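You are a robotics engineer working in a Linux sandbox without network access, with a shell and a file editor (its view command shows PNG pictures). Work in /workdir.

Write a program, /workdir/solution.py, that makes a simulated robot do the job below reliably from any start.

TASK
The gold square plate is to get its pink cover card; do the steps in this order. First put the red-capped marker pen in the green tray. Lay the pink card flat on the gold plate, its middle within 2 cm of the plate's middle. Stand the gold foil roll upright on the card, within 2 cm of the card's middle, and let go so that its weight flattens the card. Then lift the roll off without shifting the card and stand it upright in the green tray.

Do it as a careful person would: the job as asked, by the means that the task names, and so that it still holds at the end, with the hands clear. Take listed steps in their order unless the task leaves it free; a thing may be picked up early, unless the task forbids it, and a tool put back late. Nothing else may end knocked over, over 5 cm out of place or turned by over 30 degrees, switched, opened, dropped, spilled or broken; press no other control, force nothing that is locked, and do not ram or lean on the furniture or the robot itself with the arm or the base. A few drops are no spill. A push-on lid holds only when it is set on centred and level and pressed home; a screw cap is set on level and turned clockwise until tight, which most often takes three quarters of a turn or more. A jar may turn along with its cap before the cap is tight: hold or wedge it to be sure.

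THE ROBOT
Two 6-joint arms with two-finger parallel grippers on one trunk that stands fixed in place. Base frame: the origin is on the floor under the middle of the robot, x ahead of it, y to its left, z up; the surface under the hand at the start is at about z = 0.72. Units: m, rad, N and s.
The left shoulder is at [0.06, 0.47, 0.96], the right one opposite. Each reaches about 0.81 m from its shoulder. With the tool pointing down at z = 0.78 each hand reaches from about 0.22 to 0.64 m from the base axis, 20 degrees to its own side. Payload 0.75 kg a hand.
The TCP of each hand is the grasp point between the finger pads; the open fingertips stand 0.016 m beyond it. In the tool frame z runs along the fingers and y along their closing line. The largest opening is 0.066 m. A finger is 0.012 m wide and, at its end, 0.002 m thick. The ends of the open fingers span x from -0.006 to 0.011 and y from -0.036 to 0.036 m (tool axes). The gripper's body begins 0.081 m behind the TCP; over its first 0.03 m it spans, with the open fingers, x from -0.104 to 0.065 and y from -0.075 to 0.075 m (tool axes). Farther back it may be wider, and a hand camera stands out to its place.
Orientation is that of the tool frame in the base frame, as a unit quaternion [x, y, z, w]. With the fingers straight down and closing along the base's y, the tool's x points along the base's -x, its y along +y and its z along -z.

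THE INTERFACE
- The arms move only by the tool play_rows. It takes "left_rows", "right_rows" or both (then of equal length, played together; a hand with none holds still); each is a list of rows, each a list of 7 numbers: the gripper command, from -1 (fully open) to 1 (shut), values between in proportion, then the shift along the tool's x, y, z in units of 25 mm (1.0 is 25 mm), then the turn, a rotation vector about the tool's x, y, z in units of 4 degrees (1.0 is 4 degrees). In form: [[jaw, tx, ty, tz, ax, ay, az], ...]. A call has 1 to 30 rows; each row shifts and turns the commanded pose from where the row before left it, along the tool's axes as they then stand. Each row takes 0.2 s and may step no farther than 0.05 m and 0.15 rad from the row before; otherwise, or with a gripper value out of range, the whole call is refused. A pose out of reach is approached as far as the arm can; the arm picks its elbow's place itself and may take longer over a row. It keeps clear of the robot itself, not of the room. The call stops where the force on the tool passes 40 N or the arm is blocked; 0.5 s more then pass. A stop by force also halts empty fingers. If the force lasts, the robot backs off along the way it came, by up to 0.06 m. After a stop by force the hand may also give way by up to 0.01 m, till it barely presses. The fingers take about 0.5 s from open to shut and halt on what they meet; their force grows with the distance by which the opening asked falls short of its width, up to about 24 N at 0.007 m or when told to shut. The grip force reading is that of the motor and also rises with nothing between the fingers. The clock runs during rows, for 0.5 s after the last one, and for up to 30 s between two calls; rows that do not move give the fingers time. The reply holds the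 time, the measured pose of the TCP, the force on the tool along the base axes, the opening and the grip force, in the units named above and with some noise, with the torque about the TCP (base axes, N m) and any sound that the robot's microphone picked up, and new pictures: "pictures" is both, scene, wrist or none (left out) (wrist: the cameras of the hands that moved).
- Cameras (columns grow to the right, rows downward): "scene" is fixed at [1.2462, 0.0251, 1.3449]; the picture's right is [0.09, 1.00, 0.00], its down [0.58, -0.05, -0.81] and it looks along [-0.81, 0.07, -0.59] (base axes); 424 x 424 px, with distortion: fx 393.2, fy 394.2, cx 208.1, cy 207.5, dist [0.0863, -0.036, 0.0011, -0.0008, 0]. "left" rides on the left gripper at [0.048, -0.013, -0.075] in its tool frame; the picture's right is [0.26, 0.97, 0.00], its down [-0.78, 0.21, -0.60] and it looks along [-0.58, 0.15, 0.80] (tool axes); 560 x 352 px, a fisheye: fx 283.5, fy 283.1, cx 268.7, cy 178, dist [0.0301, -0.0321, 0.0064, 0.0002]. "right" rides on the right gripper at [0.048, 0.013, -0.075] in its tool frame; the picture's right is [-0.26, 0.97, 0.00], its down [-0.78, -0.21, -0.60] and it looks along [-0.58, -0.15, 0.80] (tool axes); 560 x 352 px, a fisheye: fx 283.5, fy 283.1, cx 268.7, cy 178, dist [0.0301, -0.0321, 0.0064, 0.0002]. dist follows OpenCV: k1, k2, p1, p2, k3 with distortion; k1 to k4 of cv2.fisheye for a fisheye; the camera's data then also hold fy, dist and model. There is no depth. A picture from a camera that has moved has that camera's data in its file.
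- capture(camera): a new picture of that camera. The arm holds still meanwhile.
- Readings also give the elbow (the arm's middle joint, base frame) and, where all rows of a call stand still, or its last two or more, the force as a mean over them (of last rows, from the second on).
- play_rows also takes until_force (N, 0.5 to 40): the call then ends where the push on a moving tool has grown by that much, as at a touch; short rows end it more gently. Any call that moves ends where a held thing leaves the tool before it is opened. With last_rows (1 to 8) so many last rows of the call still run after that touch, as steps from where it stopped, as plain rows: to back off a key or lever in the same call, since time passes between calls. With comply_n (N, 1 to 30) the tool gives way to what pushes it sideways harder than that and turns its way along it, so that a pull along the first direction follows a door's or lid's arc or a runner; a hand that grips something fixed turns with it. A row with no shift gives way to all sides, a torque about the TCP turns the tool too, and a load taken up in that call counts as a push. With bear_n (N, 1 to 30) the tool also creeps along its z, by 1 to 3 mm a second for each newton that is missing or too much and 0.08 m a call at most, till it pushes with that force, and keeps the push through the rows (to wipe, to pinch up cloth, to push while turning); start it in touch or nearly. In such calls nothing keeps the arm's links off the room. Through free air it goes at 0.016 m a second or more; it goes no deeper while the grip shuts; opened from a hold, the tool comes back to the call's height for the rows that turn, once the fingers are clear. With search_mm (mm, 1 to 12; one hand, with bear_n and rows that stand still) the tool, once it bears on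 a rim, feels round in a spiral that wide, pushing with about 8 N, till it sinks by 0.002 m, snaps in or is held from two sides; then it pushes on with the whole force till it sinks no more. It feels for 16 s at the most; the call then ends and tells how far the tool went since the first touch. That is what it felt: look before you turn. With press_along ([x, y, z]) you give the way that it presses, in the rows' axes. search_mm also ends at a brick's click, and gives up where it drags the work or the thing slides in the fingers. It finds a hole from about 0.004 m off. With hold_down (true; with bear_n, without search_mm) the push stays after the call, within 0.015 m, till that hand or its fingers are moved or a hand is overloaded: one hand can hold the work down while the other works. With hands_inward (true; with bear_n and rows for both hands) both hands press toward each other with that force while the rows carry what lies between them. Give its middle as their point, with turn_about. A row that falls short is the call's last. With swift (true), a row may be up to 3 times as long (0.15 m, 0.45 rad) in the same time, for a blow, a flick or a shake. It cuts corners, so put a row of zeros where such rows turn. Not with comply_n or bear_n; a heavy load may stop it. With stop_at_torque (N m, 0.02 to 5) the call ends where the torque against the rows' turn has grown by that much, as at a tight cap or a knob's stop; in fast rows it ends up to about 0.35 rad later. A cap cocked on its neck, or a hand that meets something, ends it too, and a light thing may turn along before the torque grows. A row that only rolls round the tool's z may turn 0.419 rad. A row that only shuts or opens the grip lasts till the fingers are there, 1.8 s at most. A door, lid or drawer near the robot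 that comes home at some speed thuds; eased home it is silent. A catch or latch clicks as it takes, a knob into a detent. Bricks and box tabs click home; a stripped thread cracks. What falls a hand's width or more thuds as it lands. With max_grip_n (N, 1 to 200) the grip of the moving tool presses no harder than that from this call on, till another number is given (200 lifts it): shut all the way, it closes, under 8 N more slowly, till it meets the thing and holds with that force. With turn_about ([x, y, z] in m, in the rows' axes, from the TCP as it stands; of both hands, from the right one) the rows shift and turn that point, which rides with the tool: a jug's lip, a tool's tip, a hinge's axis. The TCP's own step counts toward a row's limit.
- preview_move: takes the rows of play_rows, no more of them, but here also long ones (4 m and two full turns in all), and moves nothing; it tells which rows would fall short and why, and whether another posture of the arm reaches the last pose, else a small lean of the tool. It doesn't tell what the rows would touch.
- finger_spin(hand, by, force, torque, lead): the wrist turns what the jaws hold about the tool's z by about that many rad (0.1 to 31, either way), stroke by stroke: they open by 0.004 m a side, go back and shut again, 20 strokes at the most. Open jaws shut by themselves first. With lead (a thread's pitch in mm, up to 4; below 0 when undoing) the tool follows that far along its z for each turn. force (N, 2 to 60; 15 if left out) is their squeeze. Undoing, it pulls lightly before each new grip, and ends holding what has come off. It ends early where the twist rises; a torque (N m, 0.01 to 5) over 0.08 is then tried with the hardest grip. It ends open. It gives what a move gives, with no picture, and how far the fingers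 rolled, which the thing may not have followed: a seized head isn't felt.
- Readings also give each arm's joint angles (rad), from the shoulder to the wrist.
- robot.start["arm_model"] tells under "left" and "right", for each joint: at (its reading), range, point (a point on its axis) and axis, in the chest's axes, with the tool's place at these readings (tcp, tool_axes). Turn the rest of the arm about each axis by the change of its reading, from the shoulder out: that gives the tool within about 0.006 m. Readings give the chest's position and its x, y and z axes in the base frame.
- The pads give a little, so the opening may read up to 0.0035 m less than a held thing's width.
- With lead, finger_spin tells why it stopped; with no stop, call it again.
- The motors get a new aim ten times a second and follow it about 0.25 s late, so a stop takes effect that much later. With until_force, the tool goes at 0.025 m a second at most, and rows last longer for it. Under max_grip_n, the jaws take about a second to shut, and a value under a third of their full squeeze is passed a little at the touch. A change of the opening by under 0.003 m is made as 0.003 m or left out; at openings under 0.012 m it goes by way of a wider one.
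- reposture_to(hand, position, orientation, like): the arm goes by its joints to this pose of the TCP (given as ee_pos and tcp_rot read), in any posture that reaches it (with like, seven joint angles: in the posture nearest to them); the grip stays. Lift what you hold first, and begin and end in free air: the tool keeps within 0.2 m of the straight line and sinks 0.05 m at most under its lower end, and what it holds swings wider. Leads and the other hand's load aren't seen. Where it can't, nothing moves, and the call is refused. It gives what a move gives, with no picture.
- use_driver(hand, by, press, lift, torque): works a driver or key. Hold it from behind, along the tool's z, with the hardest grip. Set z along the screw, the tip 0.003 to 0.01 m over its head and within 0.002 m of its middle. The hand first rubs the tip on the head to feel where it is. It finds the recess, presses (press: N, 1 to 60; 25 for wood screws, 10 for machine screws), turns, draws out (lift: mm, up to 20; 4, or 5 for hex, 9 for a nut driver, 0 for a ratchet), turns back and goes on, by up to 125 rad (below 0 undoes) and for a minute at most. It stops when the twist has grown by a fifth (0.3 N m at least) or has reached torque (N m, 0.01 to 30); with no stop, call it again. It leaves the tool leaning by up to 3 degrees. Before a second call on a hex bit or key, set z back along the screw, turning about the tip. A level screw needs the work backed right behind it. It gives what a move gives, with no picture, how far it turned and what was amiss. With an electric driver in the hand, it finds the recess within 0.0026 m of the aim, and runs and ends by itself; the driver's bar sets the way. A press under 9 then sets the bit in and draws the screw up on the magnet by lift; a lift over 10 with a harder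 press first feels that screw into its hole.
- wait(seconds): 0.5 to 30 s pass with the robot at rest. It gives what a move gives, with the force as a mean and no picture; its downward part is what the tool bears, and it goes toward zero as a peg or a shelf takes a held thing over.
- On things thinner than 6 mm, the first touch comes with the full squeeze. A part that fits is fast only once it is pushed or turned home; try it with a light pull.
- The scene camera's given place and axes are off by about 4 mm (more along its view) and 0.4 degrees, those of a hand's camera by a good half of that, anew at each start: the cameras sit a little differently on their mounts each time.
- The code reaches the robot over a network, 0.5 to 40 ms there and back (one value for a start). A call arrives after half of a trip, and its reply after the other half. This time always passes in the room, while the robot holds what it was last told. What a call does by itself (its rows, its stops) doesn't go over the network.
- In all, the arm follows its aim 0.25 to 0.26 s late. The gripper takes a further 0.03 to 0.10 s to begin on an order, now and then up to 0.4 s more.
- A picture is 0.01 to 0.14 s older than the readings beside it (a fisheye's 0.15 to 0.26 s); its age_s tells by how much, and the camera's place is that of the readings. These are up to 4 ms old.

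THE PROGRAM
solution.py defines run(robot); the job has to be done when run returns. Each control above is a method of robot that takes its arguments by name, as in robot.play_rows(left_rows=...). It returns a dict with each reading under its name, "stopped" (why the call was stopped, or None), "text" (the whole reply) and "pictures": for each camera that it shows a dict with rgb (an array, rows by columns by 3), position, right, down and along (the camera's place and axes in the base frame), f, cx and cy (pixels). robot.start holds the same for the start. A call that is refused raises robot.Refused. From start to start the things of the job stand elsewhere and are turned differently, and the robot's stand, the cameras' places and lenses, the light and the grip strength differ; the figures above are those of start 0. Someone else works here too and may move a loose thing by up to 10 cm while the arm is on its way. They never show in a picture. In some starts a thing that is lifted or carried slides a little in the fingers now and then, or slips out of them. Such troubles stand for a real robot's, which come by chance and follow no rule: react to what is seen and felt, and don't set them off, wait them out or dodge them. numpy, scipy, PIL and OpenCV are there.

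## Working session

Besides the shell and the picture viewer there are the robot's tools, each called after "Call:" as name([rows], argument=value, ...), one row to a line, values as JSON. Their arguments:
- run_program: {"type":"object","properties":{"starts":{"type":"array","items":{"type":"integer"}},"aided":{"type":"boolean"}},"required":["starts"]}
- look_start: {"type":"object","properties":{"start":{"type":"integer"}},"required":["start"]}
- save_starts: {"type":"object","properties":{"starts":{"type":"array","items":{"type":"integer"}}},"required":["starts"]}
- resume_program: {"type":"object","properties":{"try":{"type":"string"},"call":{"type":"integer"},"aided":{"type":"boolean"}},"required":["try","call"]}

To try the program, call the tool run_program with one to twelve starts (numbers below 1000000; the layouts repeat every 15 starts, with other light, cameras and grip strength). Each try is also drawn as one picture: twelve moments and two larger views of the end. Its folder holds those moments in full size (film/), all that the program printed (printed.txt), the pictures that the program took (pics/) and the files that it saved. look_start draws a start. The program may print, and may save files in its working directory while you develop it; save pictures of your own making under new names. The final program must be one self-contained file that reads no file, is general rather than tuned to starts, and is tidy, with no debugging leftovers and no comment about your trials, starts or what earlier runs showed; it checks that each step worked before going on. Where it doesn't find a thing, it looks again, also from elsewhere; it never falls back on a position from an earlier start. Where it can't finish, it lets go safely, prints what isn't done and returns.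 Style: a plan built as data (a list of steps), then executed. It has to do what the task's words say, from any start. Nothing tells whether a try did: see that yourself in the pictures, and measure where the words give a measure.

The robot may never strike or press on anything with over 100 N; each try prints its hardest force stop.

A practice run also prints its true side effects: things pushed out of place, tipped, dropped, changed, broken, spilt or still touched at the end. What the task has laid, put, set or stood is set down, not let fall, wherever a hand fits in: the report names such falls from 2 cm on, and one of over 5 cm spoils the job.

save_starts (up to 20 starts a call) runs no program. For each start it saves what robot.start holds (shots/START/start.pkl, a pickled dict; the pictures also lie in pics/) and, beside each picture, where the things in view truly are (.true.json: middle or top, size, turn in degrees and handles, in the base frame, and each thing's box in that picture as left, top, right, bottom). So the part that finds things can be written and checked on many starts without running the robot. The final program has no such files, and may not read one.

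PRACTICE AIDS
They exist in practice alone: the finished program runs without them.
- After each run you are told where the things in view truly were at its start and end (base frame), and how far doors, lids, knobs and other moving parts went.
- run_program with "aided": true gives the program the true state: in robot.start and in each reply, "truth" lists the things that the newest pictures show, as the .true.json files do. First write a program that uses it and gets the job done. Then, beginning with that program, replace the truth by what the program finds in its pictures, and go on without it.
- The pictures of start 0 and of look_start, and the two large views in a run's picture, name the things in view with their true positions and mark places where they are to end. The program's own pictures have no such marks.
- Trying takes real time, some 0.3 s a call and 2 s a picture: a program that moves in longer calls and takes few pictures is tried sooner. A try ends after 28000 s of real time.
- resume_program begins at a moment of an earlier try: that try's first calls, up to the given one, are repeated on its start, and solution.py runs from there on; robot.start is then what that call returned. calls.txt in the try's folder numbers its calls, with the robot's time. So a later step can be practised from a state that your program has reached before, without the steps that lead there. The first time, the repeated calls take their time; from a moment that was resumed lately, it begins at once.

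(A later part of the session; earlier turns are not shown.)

```bash
cd /workdir && cat src/b_vision.py
```

```text
# ---------------------------------------------------------------- pictures

def sample(image, uv):
    """The image's values at sub-pixel places given as (rows, columns, 2)."""
    return cv2.remap(image, uv.astype(np.float32), None, cv2.INTER_LINEAR, borderMode=cv2.BORDER_REPLICATE)


def grown(mask, pixels):
    disc = cv2.getStructuringElement(cv2.MORPH_ELLIPSE, (2 * pixels + 1, 2 * pixels + 1))
    return cv2.dilate(mask.astype(np.uint8), disc) > 0


def opened(mask, pixels):
    """A mask without its thin parts."""
    return grown(~grown(~mask, pixels), pixels)


def distance_to(mask):
    return cv2.distanceTransform((~mask).astype(np.uint8), cv2.DIST_L2, 3)


def linked(mask, seeds):
    """The blobs of a mask that meet the seeds."""
    _, blobs = cv2.connectedComponents(mask.astype(np.uint8))
    return mask & np.isin(blobs, blobs[seeds])


def in_work_area(points):
    return (points[..., 0] > 0.1) & (points[..., 0] < 0.95) & (np.abs(points[..., 1]) < 1.0)


class Lens:
    """Turns pixels into rays of the camera's own frame, and back."""

    def __init__(self, picture):
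        self.fisheye = picture['model'] == 'fisheye'
        self.f, self.dist = picture['f'], np.array(picture['dist'], float)
        self.K = np.array([[self.f, 0, picture['cx']], [0, picture['fy'], picture['cy']], [0, 0, 1]])
        self.shape = picture['rgb'].shape[:2]

    def rays(self, uv):
        undistort = cv2.fisheye.undistortPoints if self.fisheye else cv2.undistortPoints
        xy = undistort(np.array(uv, float).reshape(-1, 1, 2), self.K, self.dist)[:, 0]
        return unit(np.c_[xy, np.ones(len(xy))])

    def pixels(self, points):
        k, off_axis = self.dist, np.maximum(np.hypot(points[:, 0], points[:, 1]), 1e-9)
        angle = np.arctan2(off_axis, points[:, 2])
        if self.fisheye:
            a2 = np.minimum(angle, 1.3) ** 2
            xy = points[:, :2] * (angle * (1 + a2 * np.polyval(k[3::-1], a2)) / off_axis)[:, None]
        else:
            xy = points[:, :2] * (np.tan(np.minimum(angle, 1.3)) / off_axis)[:, None]
            x, y = np.clip(xy, -0.8, 0.8).T
            r2 = x * x + y * y
            xy = xy * (1 + k[0] * r2 + k[1] * r2 ** 2)[:, None] + np.c_[
                2 * k[2] * x * y + k[3] * (r2 + 2 * x * x), k[2] * (r2 + 2 * y * y) + 2 * k[3] * x * y]
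        return xy @ self.K[:2, :2] + self.K[:2, 2]


def silhouette(points):
    """The corners, in order, of a convex body's outline as seen from the origin."""
    directions = unit(points)
    pole = unit(directions.mean(0))
    for _ in range(20):
        lean = directions @ pole
        if lean.min() > 0.1:
            break
        pole = unit(pole + 0.2 * directions[lean.argmin()])
    across = unit(np.cross(pole, [0.6, 0.8, 0.01]))
    flat = directions @ np.c_[across, np.cross(pole, across)] / np.maximum(directions @ pole, 0.02)[:, None]
    return points[cv2.convexHull(flat.astype(np.float32), returnPoints=False)[:, 0]]


def near_end(roll, camera):
    """Which end of the roll is turned to the camera: 1 for its top, -1 for its foot."""
    return np.sign(roll.local(camera.p)[2])


def end_ring(roll, camera, radius=0.0262):
    """A ring on that end of the roll; within the widest, glare can take the foil's colour away."""
    return turned([(0.0405 * near_end(roll, camera), radius)])


def picture_pose(picture):
    return Pose(picture['position'], np.array([picture['right'], picture['down'], picture['along']]).T)


Outline = namedtuple('Outline', 'rays normals beside')
# Colours are measured against the table's; foil that is this much brighter in all of them shows only the lamp.
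GLARE = 1.6


class View:
    """A picture sorted into the things' colours. A hand's view has a mount: its pose in the tool frame."""

    def __init__(self, picture, camera, blockers, mount=None):
        self.lens, self.camera, self.mount = Lens(picture), camera, mount
        rows, columns = np.indices(self.lens.shape)
        self.hidden = grown(self.mask(blockers, camera), 5)
        self.hidden[[0, 1, -2, -1]] = self.hidden[:, [0, 1, -2, -1]] = True
        if self.lens.fisheye:
            self.hidden |= np.hypot(columns - picture['cx'], rows - picture['cy']) > 1.07 * self.lens.f
        rgb = cv2.GaussianBlur(picture['rgb'].astype(np.float32), (0, 0), 0.7)
        self.rgb = rgb / self.table_colour(rgb, np.c_[columns[::8, ::8].ravel(), rows[::8, ::8].ravel()])
        self.labels, self.saturation = self.sort_colours()
        self.outlines = {colour: self.trace(colour) for colour in COLOURS}

    def mask(self, bodies, camera):
        """The pixels that convex bodies cover."""
        mask = np.zeros(self.lens.shape, np.uint8)
        for body in bodies:
            corners = silhouette(camera.local(body))
            edges = np.linspace(corners, np.roll(corners, -1, 0), 6, endpoint=False, axis=1).reshape(-1, 3)
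            if (unit(edges)[:, 2] > 0.3).any():
                cv2.fillPoly(mask, [np.round(self.lens.pixels(edges) * 8).astype(np.int32)], 1, shift=3)
        return mask > 0

    def on_plane(self, uv, height):
        """Where pixels meet a level plane; far away for those that look above it."""
        rays = self.lens.rays(uv) @ self.camera.R.T
        return self.camera.p + rays * ((height - self.camera.p[2]) / np.minimum(rays[:, 2], -1e-3))[:, None]

    def table_colour(self, rgb, uv):
        uv = uv[~self.hidden[uv[:, 1], uv[:, 0]]]
        on_table = in_work_area(self.on_plane(uv, TABLE))
        colours = rgb[uv[:, 1], uv[:, 0]] + 1
        dull = (np.ptp(colours, axis=1) < 0.33 * colours.max(1)) & (colours.max(1) < 200)
        colours = colours[next(keep for keep in (dull & on_table, dull, dull | True) if keep.sum() > 30)]
        brightness = colours.mean(1, keepdims=True)
        return (np.median(colours / brightness, 0) * np.median(brightness)).astype(np.float32)

    def sort_colours(self):
        hue, saturation, value = cv2.split(cv2.cvtColor(self.rgb, cv2.COLOR_RGB2HSV))
        chroma = saturation * value
        labels = np.zeros(self.lens.shape, np.uint8)
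        labels[(hue > 295) & (hue <= 343) & (saturation > 0.17) & (chroma > 0.22)] = PINK
        labels[(hue > 100) & (hue < 175) & (saturation > 0.22) & (chroma > 0.10)] = GREEN
        red = ((hue > 343) | (hue < 13)) & (saturation > 0.38) & (chroma > 0.3)
        labels[red & ~grown(labels == PINK, 1) | red & (saturation > 0.5)] = RED
        gold = (hue > 17) & (hue < 65) & (saturation > np.where(value > 1.6, 0.1, 0.22)) & (chroma > 0.20)
        labels[gold] = GOLD
        # Foil turns olive in the tray and red on the card, and the cap orange: such hues go with the nearest pure one.
        warm, thin = ((hue > 343) | (hue < 108)) & (saturation > 0.4) & (chroma > 0.08), 2 if self.mount else 1
        pure_gold = opened(gold & (hue > 26), thin)
        pure_red = opened(red & (saturation > 0.5) & ((hue > 343) | (hue < 5)), thin)
        golden = distance_to(pure_gold) < distance_to(pure_red)
        labels[linked(opened(gold | warm, thin), pure_gold) & golden] = GOLD
        labels[linked(warm | gold, pure_red) & ~golden & ((hue > 343) | (hue < 65))] = RED
        around = cv2.morphologyEx(value, cv2.MORPH_OPEN, np.ones((71, 71) if self.mount else (19, 19)))
        white = np.isin(labels, (GREY, GOLD)) & (saturation < 0.25) & (value > 1.55 * around) & (value > 1.4)
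        labels[linked(white, grown(labels == RED, 6 if self.mount else 3))] = WHITE
        if self.mount:
            labels[(labels == RED) & ~linked(labels == RED, opened(labels == RED, 2))] = GREY
        for colour in COLOURS:
            _, blobs, stats, _ = cv2.connectedComponentsWithStats((labels == colour).astype(np.uint8))
            labels[(labels == colour) & (stats[blobs, cv2.CC_STAT_AREA] < 8)] = GREY
        return labels, saturation

    def trace(self, colour):
        """Sub-pixel points along the sharp outer edges of a colour, with their normals and the pixels beside them."""
        mask = (opened(self.labels == colour, 1) if self.mount else self.labels == colour).astype(np.uint8)
        contours, _ = cv2.findContours(mask, cv2.RETR_EXTERNAL, cv2.CHAIN_APPROX_NONE)
        points = np.vstack([c[::3 if self.mount else 1, 0] for c in contours] + [np.zeros((0, 2), int)])
        points = points[~self.hidden[points[:, 1], points[:, 0]]]
        if len(points) == 0:
            return None
        cv2.drawContours(mask, contours, -1, 1, -1)
        soft = cv2.GaussianBlur(mask.astype(np.float32), (0, 0), 1.8)
        normals = -unit(np.stack([cv2.Sobel(soft, -1, *d)[points[:, 1], points[:, 0]] for d in ((1, 0), (0, 1))], 1))
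        line = points[:, None] + normals[:, None] * np.r_[-7, np.arange(-2.0, 3.01, 0.5), 8][:, None]
        profile = sample(self.rgb, line)
        near, far = (norm(profile[:, i] - profile[:, -1 - i]) for i in (1, 0))
        sharp = (near > 0.55 * far) & (near > 0.1 * norm(profile[:, 1]))
        profile = profile[:, 1:-1] - (colour != WHITE) * 0.8 * profile[:, 1:-1].mean(2, keepdims=True)
        step = profile[:, 0] - profile[:, -1]
        share = np.einsum('nkc,nc->nk', profile - profile[:, -1:], step) / ((step ** 2).sum(1)[:, None] + 1e-9)
        edge = points + normals * (0.5 * np.clip(share, 0, 1).sum(1) - 2.25)[:, None]
        outside = np.clip(np.round(line[sharp, -2]).astype(int), 0, np.array(self.lens.shape[::-1]) - 1)
        rays = self.lens.rays(edge)
        normals = unit(np.cross(self.lens.rays(edge + normals[:, ::-1] * [-1, 1]) - rays, rays))
        return Outline(rays[sharp], normals[sharp], (outside[:, 1], outside[:, 0])) if sharp.any() else None

    def seen_from(self, poses):
        return self.camera if self.mount is None or 'hand' not in poses else poses['hand'] @ self.mount

    def cover(self, name, poses):
        """The pixels that show something which would hide this thing."""
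        camera, own = self.seen_from(poses), poses[name]
        cover = np.zeros(self.lens.shape, bool)
        for other in set(poses) & set(SHAPES) - {name}:
            pose, tints = poses[other], [tint for tint, _ in SHAPES[other].parts if tint != SHAPES[name].parts[0][0]]
            sights = np.array([own.p, pose.p]) - camera.p
            sizes = norm(np.array([SHAPES[name].half, SHAPES[other].half])) / norm(sights)
            if norm(np.subtract(*unit(sights))) > sizes.sum():
                continue
            if other == 'tray' and in_tray(poses, own.p):
                cover |= (self.labels == GREEN) & ~self.mask([pose.place(TRAY_MOUTH)], camera)
            elif pose.p[2] > span(name, own)[1] or (np.diff(norm(sights)) < 0 and own.p[2] < span(other, pose)[1]):
                cover |= np.isin(self.labels, tints) & (self.saturation >= SHAPES[other].saturation[0])
                cover |= self.mask([pose.place(BODY[other])], camera)
        return cover

    def evidence(self, name, poses):
        """The share of a thing that should be in sight, and how well the picture bears it out (up to 1)."""
        camera, pose = self.seen_from(poses), poses[name]
        parts = [(colour, pose.place(points)) for colour, points in SHAPES[name].parts if colour != WHITE
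                 or self.mount is None]
        wanted = np.max([colour * self.mask([points], camera) for colour, points in parts], 0)
        inside = wanted != GREY
        if inside.sum() < 20:
            return 0.0, 0.0
        coloured = np.isin(self.labels, [colour for colour, _ in parts])
        covered = self.hidden | grown(self.cover(name, poses), 1)
        if name == 'roll':
            end = self.mask([pose.place(end_ring(pose, camera))], camera)
            covered |= end if self.mount else grown(opened(end & (self.rgb.min(2) > GLARE), 1), 5)
        core = inside & ~grown(~inside, 1) & ~covered
        if core.sum() < 15:
            return 0.0, 0.0
        twin = {'roll': 'plate', 'plate': 'roll'}.get(name)
        if twin in poses:
            covered = covered | grown(self.mask([poses[twin].place(BODY[twin])], camera), 3)
        ring = grown(inside, 5) & ~grown(inside, 2) & ~covered
        match = (self.labels == wanted)[core].mean() - 2 * (coloured[ring].mean() if ring.any() else 0.0)
        lowest, highest = SHAPES[name].saturation
        if (core & coloured).any() and not lowest <= np.median(self.saturation[core & coloured]) <= highest:
            match -= 0.45
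        corners = self.lens.pixels(camera.local(np.vstack([points for _, points in parts])))
        framed = ((corners >= 0) & (corners < self.lens.shape[::-1])).all(1).mean()
        return max(framed, 0.2) * core.sum() / (inside & ~grown(~inside, 1)).sum(), match

    def shows_core(self, poses):
        """1 if the roll's near end shows its cardboard core, which is bluer than foil; -1 if it is plain; else 0."""
        roll, camera = poses['roll'], self.seen_from(poses)
        rings = roll.place(np.vstack([end_ring(roll, camera, radius) for radius in (0.005, 0.020)]))
        uv = self.lens.pixels(camera.local(rings)).reshape(2, -1, 2)
        covered = sample((self.hidden | self.cover('roll', poses)).astype(np.float32), uv).mean()
        if covered > 0.1 or near_end(roll, camera) * unit(camera.p - rings.mean(0)) @ roll.R[:, 2] < 0.3:
            return 0
        inner, outer = np.median(sample(self.rgb[..., 2] / (self.rgb[..., 0] + 0.001), uv), 1)
        return int(inner > max(0.47, outer + 0.1)) - int(max(inner, outer) < 0.4)


def finger_contrast(picture, mount):
    """How sharp the picture is across the open fingers' edges, for each trial shift of the camera's mount."""
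    lens = Lens(picture)
    ends = np.vstack([FINGER_EDGES, FINGER_EDGES * [1, -1, 1]])
    counts = np.ceil(np.linalg.norm(ends[:, 1] - ends[:, 0], axis=1) / 0.003).astype(int) + 3
    points = np.vstack([np.linspace(a, b, n + 2)[1:-1] for (a, b), n in zip(ends, counts)])
    along = np.repeat(unit(ends[:, 1] - ends[:, 0]), counts, axis=0)
    uv = lens.pixels(mount.local(points))
    normals = unit(lens.pixels(mount.local(points + 0.001 * along)) - uv)[:, ::-1] * [-1, 1]
    slopes = np.stack([((lens.pixels(mount.local(points - 0.001 * axis)) - uv) * normals).sum(1) / 0.001
                       for axis in np.eye(3)], 1)
    grey = np.log(cv2.GaussianBlur(picture['rgb'].astype(np.float32).mean(2), (0, 0), 1.0) + 12)
    steps = np.arange(-60, 60.1, 0.5)
    profile = sample(grey, uv[:, None] + normals[:, None] * steps[:, None])
    sharpness = np.sqrt(np.abs(np.gradient(profile, axis=1)) + 0.004)
    index = np.clip(np.round((MOUNT_SHIFTS @ slopes.T - steps[0]) * 2).astype(int), 0, len(steps) - 1)
    return sharpness[np.arange(len(points)), index].mean(1)


MOUNT_SHIFTS = block(*[np.arange(-0.008, 0.0081, 0.0005)] * 3)


# ---------------------------------------------------------------- fitting the model to pictures

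SHAPE_ERROR = 0.0006


def slack(shift, lift, tilt, turn):
    """How far a pose may be off, as a covariance: sideways and upward in m, tilted and turned in degrees."""
    return np.diag([shift, shift, lift, deg(tilt), deg(tilt), deg(turn)]) ** 2


def resting_slack(name, pose, shift, turn):
    """A resting thing may only slide and turn; a standing roll looks the same however it is turned."""
    return slack(shift, 1e-5, 0.01, 0.01 if name == 'roll' and on_end(pose) else turn)


def match_outline(view, camera, body, outline, side, scale):
    """For outline points: their miss in pixels from a convex body's outline, its normal there and its point.

    The colour lies inside that outline if side is 1, and outside it if side is -1.
    """
    corners = silhouette(camera.local(body))
    following = np.roll(corners, -1, 0)
    normals = unit(np.cross(corners, following))
    normals *= -np.sign((normals @ corners.mean(0)).sum())
    misses = view.lens.f * outline.rays @ normals.T
    agreement = side * outline.normals @ normals.T
    edge = (misses - 6 * scale * (1 - agreement)).argmax(1)
    each = np.arange(len(edge))
    a, b, normal = corners[edge], following[edge], normals[edge]
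    across = np.cross(outline.rays, normal)
    from_a, from_b = (a * across).sum(1), (b * across).sum(1)
    point = a + (b - a) * np.clip(from_a / (from_a - from_b + 1e-12), 0, 1)[:, None]
    miss = misses[each, edge]
    distance = np.maximum(np.abs(miss), misses.max(1)) + np.where(agreement[each, edge] < 0.75, 1e3, 0)
    return miss, distance, normal @ camera.R.T, camera.place(point)


Part = namedtuple('Part', 'name points side usable')
Fit = namedtuple('Fit', 'poses slacks score')


def parts_of_colour(view, colour, poses):
    """The parts that may own a colour's edge points, each with the points at which nothing hides it."""
    parts = [(name, points, 1) for name in poses if name in SHAPES for tint, points in SHAPES[name].parts
             if tint == colour]
    if colour == GOLD and 'roll' in poses and view.mount:
        parts.append(('roll', end_ring(poses['roll'], view.seen_from(poses)), -1))
    return [Part(*part, ~view.cover(part[0], poses)[view.outlines[colour].beside]) for part in parts]


def fit(views, prior, slacks, scales, held=None, start=None):
    """Move the poses named in slacks, 'hand' among them, till the things' outlines lie on the pictures' edges.

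    Scales tell, round by round, how many mm off an edge may be. The held thing rides with the hand, and its
    slack is along the hand's axes. Returns the poses, the slack left in them, and how much they explain.
    """
    poses = dict(start or prior)
    columns = {name: slice(6 * i, 6 * i + 6) for i, name in enumerate(slacks)}
    colours = {tint for name in (SHAPES if 'hand' in slacks else slacks) for tint, _ in SHAPES[name].parts}
    pieces = [(view, view.outlines[colour], parts_of_colour(view, colour, poses))
              for view in views for colour in colours if view.outlines[colour]]
    for scale in scales:
        normal_matrix, gradient, score = np.zeros((6 * len(slacks),) * 2), np.zeros(6 * len(slacks)), 0.0
        for name, spread in slacks.items():
            expected, axes = prior[name], np.eye(3)
            if name == held:
                expected, axes = poses['hand'] @ prior['hand'].inv() @ expected, poses['hand'].R
            axes, offset = np.kron(np.eye(2), axes), poses[name].offset(expected)
            weight = axes @ np.linalg.inv(spread) @ axes.T
            normal_matrix[columns[name], columns[name]] = weight
            gradient[columns[name]] = weight @ offset
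            score -= offset @ weight @ offset
        for view, outline, parts in pieces:
            camera = view.seen_from(poses)
            widths = np.clip([0.001 * scale * view.lens.f / norm(poses[part.name].p - camera.p) for part in parts],
                             2 if view.mount else 1, 40)
            matches = [match_outline(view, camera, poses[part.name].place(part.points), outline, part.side, width)
                       for part, width in zip(parts, widths)]
            owner = np.argmin([distance for _, distance, _, _ in matches], 0) if parts else None
            for i, (part, (miss, distance, normal, point), width) in enumerate(zip(parts, matches, widths)):
                weight = ((owner == i) & part.usable) * np.maximum(1 - (distance / (2.5 * width)) ** 2, 0) ** 2
                score += weight.sum()
                magnified = view.lens.f / norm(point - camera.p)
                weight *= (12 if view.mount else 3) / (weight.sum() + 25)
                weight /= max(1.0, width / 4) ** 2 + (SHAPE_ERROR * magnified) ** 2
                push = -normal * magnified[:, None]
                jacobian = np.zeros((len(miss), len(gradient)))
                for mover, share in ((part.name, 1), ('hand', (part.name == held) - (view.mount is not None))):
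                    if mover in slacks:
                        jacobian[:, columns[mover]] = share * np.c_[push, np.cross(point - poses[mover].p, push)]
                normal_matrix += jacobian.T @ (jacobian * weight[:, None])
                gradient += jacobian.T @ (miss * weight)
        step, hand = -np.linalg.solve(normal_matrix, gradient), poses.get('hand')
        for name in slacks:
            poses[name] = poses[name].moved(step[columns[name]][:3], step[columns[name]][3:])
        if held:
            poses[held] = poses['hand'] @ hand.inv() @ poses[held]
    covariance = np.linalg.inv(normal_matrix)
    return Fit(poses, {name: covariance[part, part] for name, part in columns.items()}, score)


def set_on(height, name, pose):
    return pose.moved((height - span(name, pose)[0]) * UP)


def rested(view, name, pose, things, height=None):
    """Fit a thing that rests on something, from a guess; returns its pose, share in sight and match."""
    for scales in ((22, 15, 9, 6, 4, 2, 2), (4, 3, 2, 2)):
        pose = set_on(height or support(name, pose.p, things), name, pose)
        pose = fit([view], {**things, name: pose}, {name: resting_slack(name, pose, 0.05, 60)}, scales).poses[name]
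    return (pose, *view.evidence(name, {**things, name: pose}))


def search(view, name, things):
    """Look all over a picture for a thing, in each way that it can rest; returns its pose or None."""
    others = {other: pose for other, pose in things.items() if other != name}
    shape = SHAPES[name]
    attitudes = list(rot_z(shape.yaws))
    if name == 'roll':
        attitudes += list(rot_z(deg([0, 45, 90, 135])) @ rot_y(np.pi / 2))
    heights = [None, ROLL_TOP] if name == 'card' else [None]
    mask = view.labels == shape.parts[0][0]
    blobs = [mask]
    if shape.parts[0][0] == GOLD:
        blobs.append(mask & (view.saturation > shape.saturation[0]) & (view.saturation < shape.saturation[1]))
    if name == 'card':
        blobs.append(grown(mask, int(0.035 * view.lens.f / norm(view.camera.p - [0.5, 0, TABLE]))))
    seeds = []
    for blob in blobs:
        _, _, stats, centres = cv2.connectedComponentsWithStats(blob.astype(np.uint8))
        for area, centre in zip(stats[1:, cv2.CC_STAT_AREA], centres[1:]):
            spot = view.on_plane(centre, TABLE + shape.half[2])[0]
            size = area * (norm(spot - view.camera.p) / view.lens.f) ** 2
            if in_work_area(spot) and size > 0.15 * shape.half[0] * shape.half[1] and all(
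                    norm(centre - seed) > 3 for _, seed in seeds):
                seeds.append((size, centre))
    best, best_score = None, 0.0
    for (_, centre), height, R in itertools.product(sorted(seeds, key=lambda s: -s[0])[:6], heights, attitudes):
        spot = view.on_plane(centre, (height or TABLE) + shape.half[2])[0]
        pose, share, match = rested(view, name, Pose(spot - (0.042 * R[:, 0] if name == 'pen' else 0), R), others,
                                    height)
        cored = name == 'roll' and view.shows_core({**others, name: pose}) > 0
        score = match + 0.2 * share + 0.05 * upright(pose) + 0.25 * cored
        borne = height is None or 'roll' not in things or roll_under(pose, things)
        if share > 0.2 and match > 0.65 and score > best_score and borne and in_work_area(pose.p):
            best, best_score = pose, score
    return best


TABLE_SPOTS = block(np.arange(20, 170) * 0.005, np.arange(-170, 170) * 0.005, [TABLE])


def clutter(view, things, before):
    """Which of the table's spots do not look plain and empty; where the view is blocked they stay as before."""
    shade = np.log(cv2.GaussianBlur(view.rgb, (0, 0), 0.8) + 0.15)
    edges = np.hypot(cv2.Sobel(shade, -1, 1, 0), cv2.Sobel(shade, -1, 0, 1)).max(2) / 8
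    blocked = view.hidden | grown(view.mask([pose.place(BODY[name]) for name, pose in things.items()], view.camera), 5)
    uv = view.lens.pixels(view.camera.local(TABLE_SPOTS)).reshape(-1, 100, 2)
    blocked, busy = (sample(mask.astype(np.float32), uv).ravel() > 0.3
                     for mask in (blocked, (edges > 0.055) | (view.labels != GREY)))
    return np.where(blocked, before, busy)
```

```bash
cd /workdir && cat src/c_arm.py
```

```text
# ---------------------------------------------------------------- an arm

SHOULDER, WRIST = 1, 4
STRAIGHT_WRIST = 0.28
# Friction and weight leave a joint this far from its aim after it has risen (first row) or fallen (second row).
BARE_PLAY = np.array([[-3, 3, -4, -5, -2, -3], [3, 35, 10, 5, 8, 3]]) / 1000
LOAD_PLAY = np.array([[0, 22, 4, 0, 0, 0], [0, 45, 8, 0, 0, 0]]) / 1000
SAME_ERROR = np.r_[deg([1.0, 1.0, 1.5, 2.5, 2.5, 3.0]), 0.008, 0.008]
LOCAL_ERROR = np.r_[0.0025, 0.0025, 0.0025, deg([0.6, 0.6, 0.6])]


class Arm:
    """An arm's six joints, its moves, and what is known of how far its readings are off.

    The error has fourteen numbers: an offset for each joint, a level shift against the scene camera, and a
    shift and turn that hold only near the place where they were found.
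    """

    def __init__(self, robot, side):
        self.robot, self.side = robot, side
        start, model = robot.start, robot.start['arm_model'][side]
        points = np.array(model['point'])
        upper = points[3] - points[1]
        self.shoulder = start['chest position'] + points[1]
        self.lengths = norm(np.array([upper, points[5] - points[3], model['tcp'] - points[5]]))
        self.crank = np.arctan2(np.cross(UP, upper) @ model['axis'][1], upper[2]) - model['at'][1]
        self.sense = np.sign(model['axis'][0][2])
        self.limits = np.delete(model['range'], 2, 0).T
        self.read(start)
        self.aim, self.opening = self.q - BARE_PLAY.mean(0) / 2, OPEN
        self.play = self.bare_play = BARE_PLAY
        self.stopped_at = []
        self.error, self.doubt = np.zeros(14), np.diag(np.r_[SAME_ERROR, LOCAL_ERROR] ** 2)
        self.checked_at = self.pose
        shift = self.sensitivity()[:3] * (np.arange(14) < 6)
        gain = self.doubt @ shift.T @ np.linalg.inv(shift @ self.doubt @ shift.T + 0.006 ** 2 * np.eye(3))
        self.doubt -= gain @ shift @ self.doubt
        self.given_mount = self.chain(self.q)[2].inv() @ picture_pose(start['pictures'][side])
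        self.mount, self.mount_scores = self.given_mount, 0.0
        self.find_mount(start['pictures'][side])

    # ---- kinematics

    def chain(self, q):
        """The elbow, the wrist and the tool's pose at these joint angles."""
        a, b, c, d, e, f = np.moveaxis(q, -1, 0)
        base = rot_z(self.sense * a)
        elbow = self.shoulder + self.lengths[0] * (base @ rot_y(b + self.crank))[..., 2]
        forearm = base @ rot_y(b + c)
        wrist = elbow + self.lengths[1] * forearm[..., 2]
        R = forearm @ rot_z(self.sense * d) @ rot_y(e) @ rot_z(self.sense * f)
        return elbow, wrist, Pose(wrist + self.lengths[2] * R[..., 2], R)

    def pose_at(self, q, error=None):
        """Where the tool truly is when the joints read so."""
        error = self.error if error is None else error
        return self.chain(q + error[:6])[2].moved(error[8:11] + [*error[6:8], 0], error[11:])

    @property
    def pose(self):
        return self.pose_at(self.q)

    @property
    def branch(self):
        return np.sign(self.q[WRIST])

    def solve(self, pose, branch):
        """The readings that truly give these poses, the wrist bent to one side; NaN where out of reach."""
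        pose = pose.moved(-self.error[8:11] - [*self.error[6:8], 0], -self.error[11:])
        upper, fore, hand = self.lengths
        wrist = pose.p - hand * pose.R[..., 2] - self.shoulder
        turn, out, up, far = bearing(wrist), norm(wrist[..., :2]), wrist[..., 2], norm(wrist)
        cosine = (upper ** 2 + far ** 2 - fore ** 2) / (2 * upper * far)
        lean = np.arctan2(out, up) - np.arccos(np.where(np.abs(cosine) < 1, cosine, np.nan))
        slope = np.arctan2(out - upper * np.sin(lean), up - upper * np.cos(lean))
        M = np.swapaxes(rot_z(turn) @ rot_y(slope), -1, -2) @ pose.R
        side = np.asarray(branch)[..., None]
        q = np.stack([self.sense * turn, lean - self.crank, slope - lean + self.crank,
                      self.sense * bearing(side * M[..., :, 2]), branch * np.arccos(np.clip(M[..., 2, 2], -1, 1)),
                      self.sense * bearing(side * M[..., 2, :] * [-1, 1, 1])], -1)
        return q - self.error[:6]

    def strain(self, q, heft=0.0):
        """The cost of postures near a limit, a straight elbow or a straight wrist; infinite for those past it.

        Near a straight elbow the joints' friction reads as a great force on the tool, the more so with a load.
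        Postures in which the arm has been stopped cost more, too.
        """
        spare = np.minimum(q - self.limits[0], self.limits[1] - q) * [1, 3, 1, 1, 1, 1]
        elbow, wrist = q[..., 2] - self.crank, np.abs(q[..., WRIST])
        cost = (excess(spare, 0.5, -0.4).sum(-1) + excess(wrist, 0.7, -0.35) + 0.03 * q[..., 3] ** 2
                + excess(elbow, 0.9, -0.5) + excess(elbow, 0.62 + 0.22 * heft, -0.06) + excess(elbow, 2.3, 0.3))
        cost += sum(4 * np.exp(-(norm(q - posture) / 0.5) ** 2) for posture in self.stopped_at)
        return np.where((spare.min(-1) > 0.1) & (elbow > 0.25) & (wrist > STRAIGHT_WRIST + 0.04), cost, np.inf)

    def at_height(self, q, height):
        """The same postures with the shoulder turned so that the tool is at this height."""
        q = np.array(q)
        for _ in range(3):
            tool = self.pose_at(q).p
            q[..., SHOULDER] += (tool[..., 2] - height) / np.maximum(apart(tool, self.shoulder), 0.2)
        return q

    def bodies(self):
        """Convex bodies that cover the arm; the first four are the fingers."""
        elbow, wrist, _ = self.chain(self.q + self.error[:6])
        joint = 0.045 * unit(block((-1, 0, 1), (-1, 0, 1), (-1, 0, 1)))
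        links = [np.vstack([a + joint, b + joint]) for a, b in ((self.shoulder, elbow), (elbow, wrist))]
        return [self.pose.place(part) for part in finger_parts(self.width) + HAND_BODY] + links

    # ---- the error in the readings

    def sensitivity(self):
        pose = self.pose
        return np.array([self.pose_at(self.q, self.error + 1e-4 * e).offset(pose) for e in np.eye(14)]).T / 1e-4

    def expected(self):
        """The hand's pose and its slack, once the local error has faded with the way gone since the last look."""
        way = self.pose.offset(self.checked_at)
        kept = np.r_[np.ones(8), np.full(6, 0.93 * np.exp(-norm(way[:3]) / 0.2 - norm(way[3:])))]
        self.error = kept * self.error
        self.doubt = np.outer(kept, kept) * self.doubt + np.diag((1 - kept ** 2) * np.r_[SAME_ERROR, LOCAL_ERROR] ** 2)
        self.checked_at, H = self.pose, self.sensitivity()
        return self.pose, H @ self.doubt @ H.T

    def correct(self, found, slack_left):
        """Take in where a picture shows the hand to be; False, and more doubt, if that is hard to believe."""
        H = self.sensitivity()
        expected = H @ self.doubt @ H.T
        surprise = found.offset(self.pose)
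        if surprise @ np.linalg.solve(expected, surprise) > 60:
            self.doubt = self.doubt + np.diag(np.r_[SAME_ERROR, LOCAL_ERROR] ** 2) / 4
            return False
        gain = self.doubt @ H.T @ np.linalg.inv(expected)
        self.error = self.error + gain @ surprise
        self.error[8:] += found.offset(self.pose)
        self.doubt = self.doubt - gain @ (expected - slack_left) @ gain.T
        return True

    def find_mount(self, picture):
        if self.width > OPEN - 0.001:
            self.mount_scores = self.mount_scores + finger_contrast(picture, self.given_mount)
            self.mount = self.given_mount.moved(MOUNT_SHIFTS[self.mount_scores.argmax()])

    # ---- moves

    def read(self, reply):
        self.q = np.delete(np.array(reply[self.side + '_joint angles'], float), 2)
        self.width, self.squeeze = reply[self.side + '_width'], reply[self.side + '_gripper_force']

    def call(self, control, **arguments):
        try:
            reply = getattr(self.robot, control)(**arguments)
        except self.robot.Refused as refusal:
            raise Trouble(f'the {self.side} arm refused a move: {refusal}') from None
        self.read(reply)
        if reply['stopped'] or 'out of reach' in reply['text']:
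            self.aim = self.q
            if 'left the tool' not in reply['text']:
                self.stopped_at.append(self.q)
                if control == 'play_rows':
                    self.relax()
            raise Trouble(f"the {self.side} arm stopped: {reply['stopped'] or 'out of reach'}")

    def reposture(self, aim):
        tool = self.chain(aim)[2]
        self.call('reposture_to', hand=self.side, position=tool.p.tolist(),
                  orientation=Rotation.from_matrix(tool.R).as_quat().tolist(), like=np.insert(aim, 2, 0).tolist())
        self.aim = aim

    def relax(self):
        """Command the arm to where it is, so that it presses on nothing and its commanded pose is known."""
        self.reposture(self.q - self.play.mean(0))

    def play_aims(self, aims, openings):
        """Send the commanded joint angles and openings as rows of the tool's own steps."""
        rows, before = [], self.aim
        for aim, opening in zip(aims, openings):
            way = self.chain(aim)[2].offset(self.chain(before)[2])
            pieces = int(max(norm(way[:3]) / 0.045, norm(way[3:]) / 0.135)) + 1
            for after in np.linspace(before, aim, pieces + 1)[1:]:
                step = (self.chain(before)[2].inv() @ self.chain(after)[2]).offset(Pose())
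                rows.append((after, opening, [1 - 2 * opening / OPEN, *step[:3] / 0.025, *step[3:] / deg(4)]))
                before = after
        for first in range(0, len(rows), 30):
            batch = rows[first:first + 30]
            self.call('play_rows', **{self.side + '_rows': [[float(v) for v in row] for _, _, row in batch]})
            self.aim, self.opening, _ = batch[-1]

    def follow(self, path, opening=None):
        """Go through joint angles, leading each joint by its play, and learn that play from where they end."""
        lag, aims = self.q - self.aim, []
        for before, q in zip([self.q, *path], path):
            lag = np.clip(lag - 20 * (q - before), *self.play)
            aims.append(q - lag)
        self.play_aims(aims, np.linspace(self.opening, self.opening if opening is None else opening, len(aims) + 1)[1:])
        led = lag == self.play
        self.play = np.sort(self.play + np.clip(self.q - path[-1], -0.015, 0.015) * (0.35 * led.any(0) + 0.4 * led), 0)

    def line(self, start, end, step):
        """Joint angles along a straight line of the tool."""
        way = end.offset(start)
        shares = eased(max(norm(way[:3]) / step, norm(way[3:]) / (5 * step)))
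        return np.array([self.solve(start.moved(share * way[:3], share * way[3:]), self.branch) for share in shares])

    def move(self, pose, step=0.015, within=np.inf, opening=None, free=True, via=()):
        """Move the tool along straight lines, then trim till it is within that distance of the pose.

        What a move teaches of the joints' play is kept only if it is made in free air.
        """
        corners, play = [self.pose, *via, pose], self.play
        path = np.vstack([self.line(start, end, step) for start, end in zip(corners, corners[1:])])
        if not (np.all((path > self.limits[0]) & (path < self.limits[1])) and np.abs(path[:, WRIST]).min() > 0.15
                and np.abs(np.diff([self.q, *path], axis=0)).max() < 1):
            raise Trouble(f'the {self.side} arm cannot go straight to where it should')
        self.follow(path, opening)
        for _ in range(3):
            if norm(self.pose.p - pose.p) > within:
                self.follow(path[-1:])
        if not free:
            self.play = play

    def burden(self, heft):
        """Allow for a load's weight in the joints' play."""
        self.bare_play = self.play
        self.play = self.play + heft * apart(self.pose.p, self.shoulder) * LOAD_PLAY

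    def unburden(self):
        self.play = self.bare_play

    def sweep(self, path):
        """Follow a long path; where it takes the wrist through straight, the arm gets past that by its joints."""
        bent = np.flatnonzero(np.abs(path[:, WRIST]) > STRAIGHT_WRIST)
        here, there = (bent[(path[bent, WRIST] * self.branch > 0) == same] for same in (True, False))
        if len(here):
            self.follow(path[:here[-1] + 1])
        if len(there):
            self.reposture(path[there[0]])
            self.follow(path[there[0]:])

    def set_opening(self, opening, rows=1):
        if opening != self.opening:
            self.play_aims([self.aim] * (rows + 1), [*np.linspace(self.opening, opening, rows + 1)[1:], opening])


def eased(steps):
    """Shares of a way, about that many steps long, that set out and arrive gently."""
    shares = np.linspace(0, 1, int(1.3 * steps) + 3)[1:]
    return 0.3 * shares + 0.7 * shares ** 2 * (3 - 2 * shares)
```

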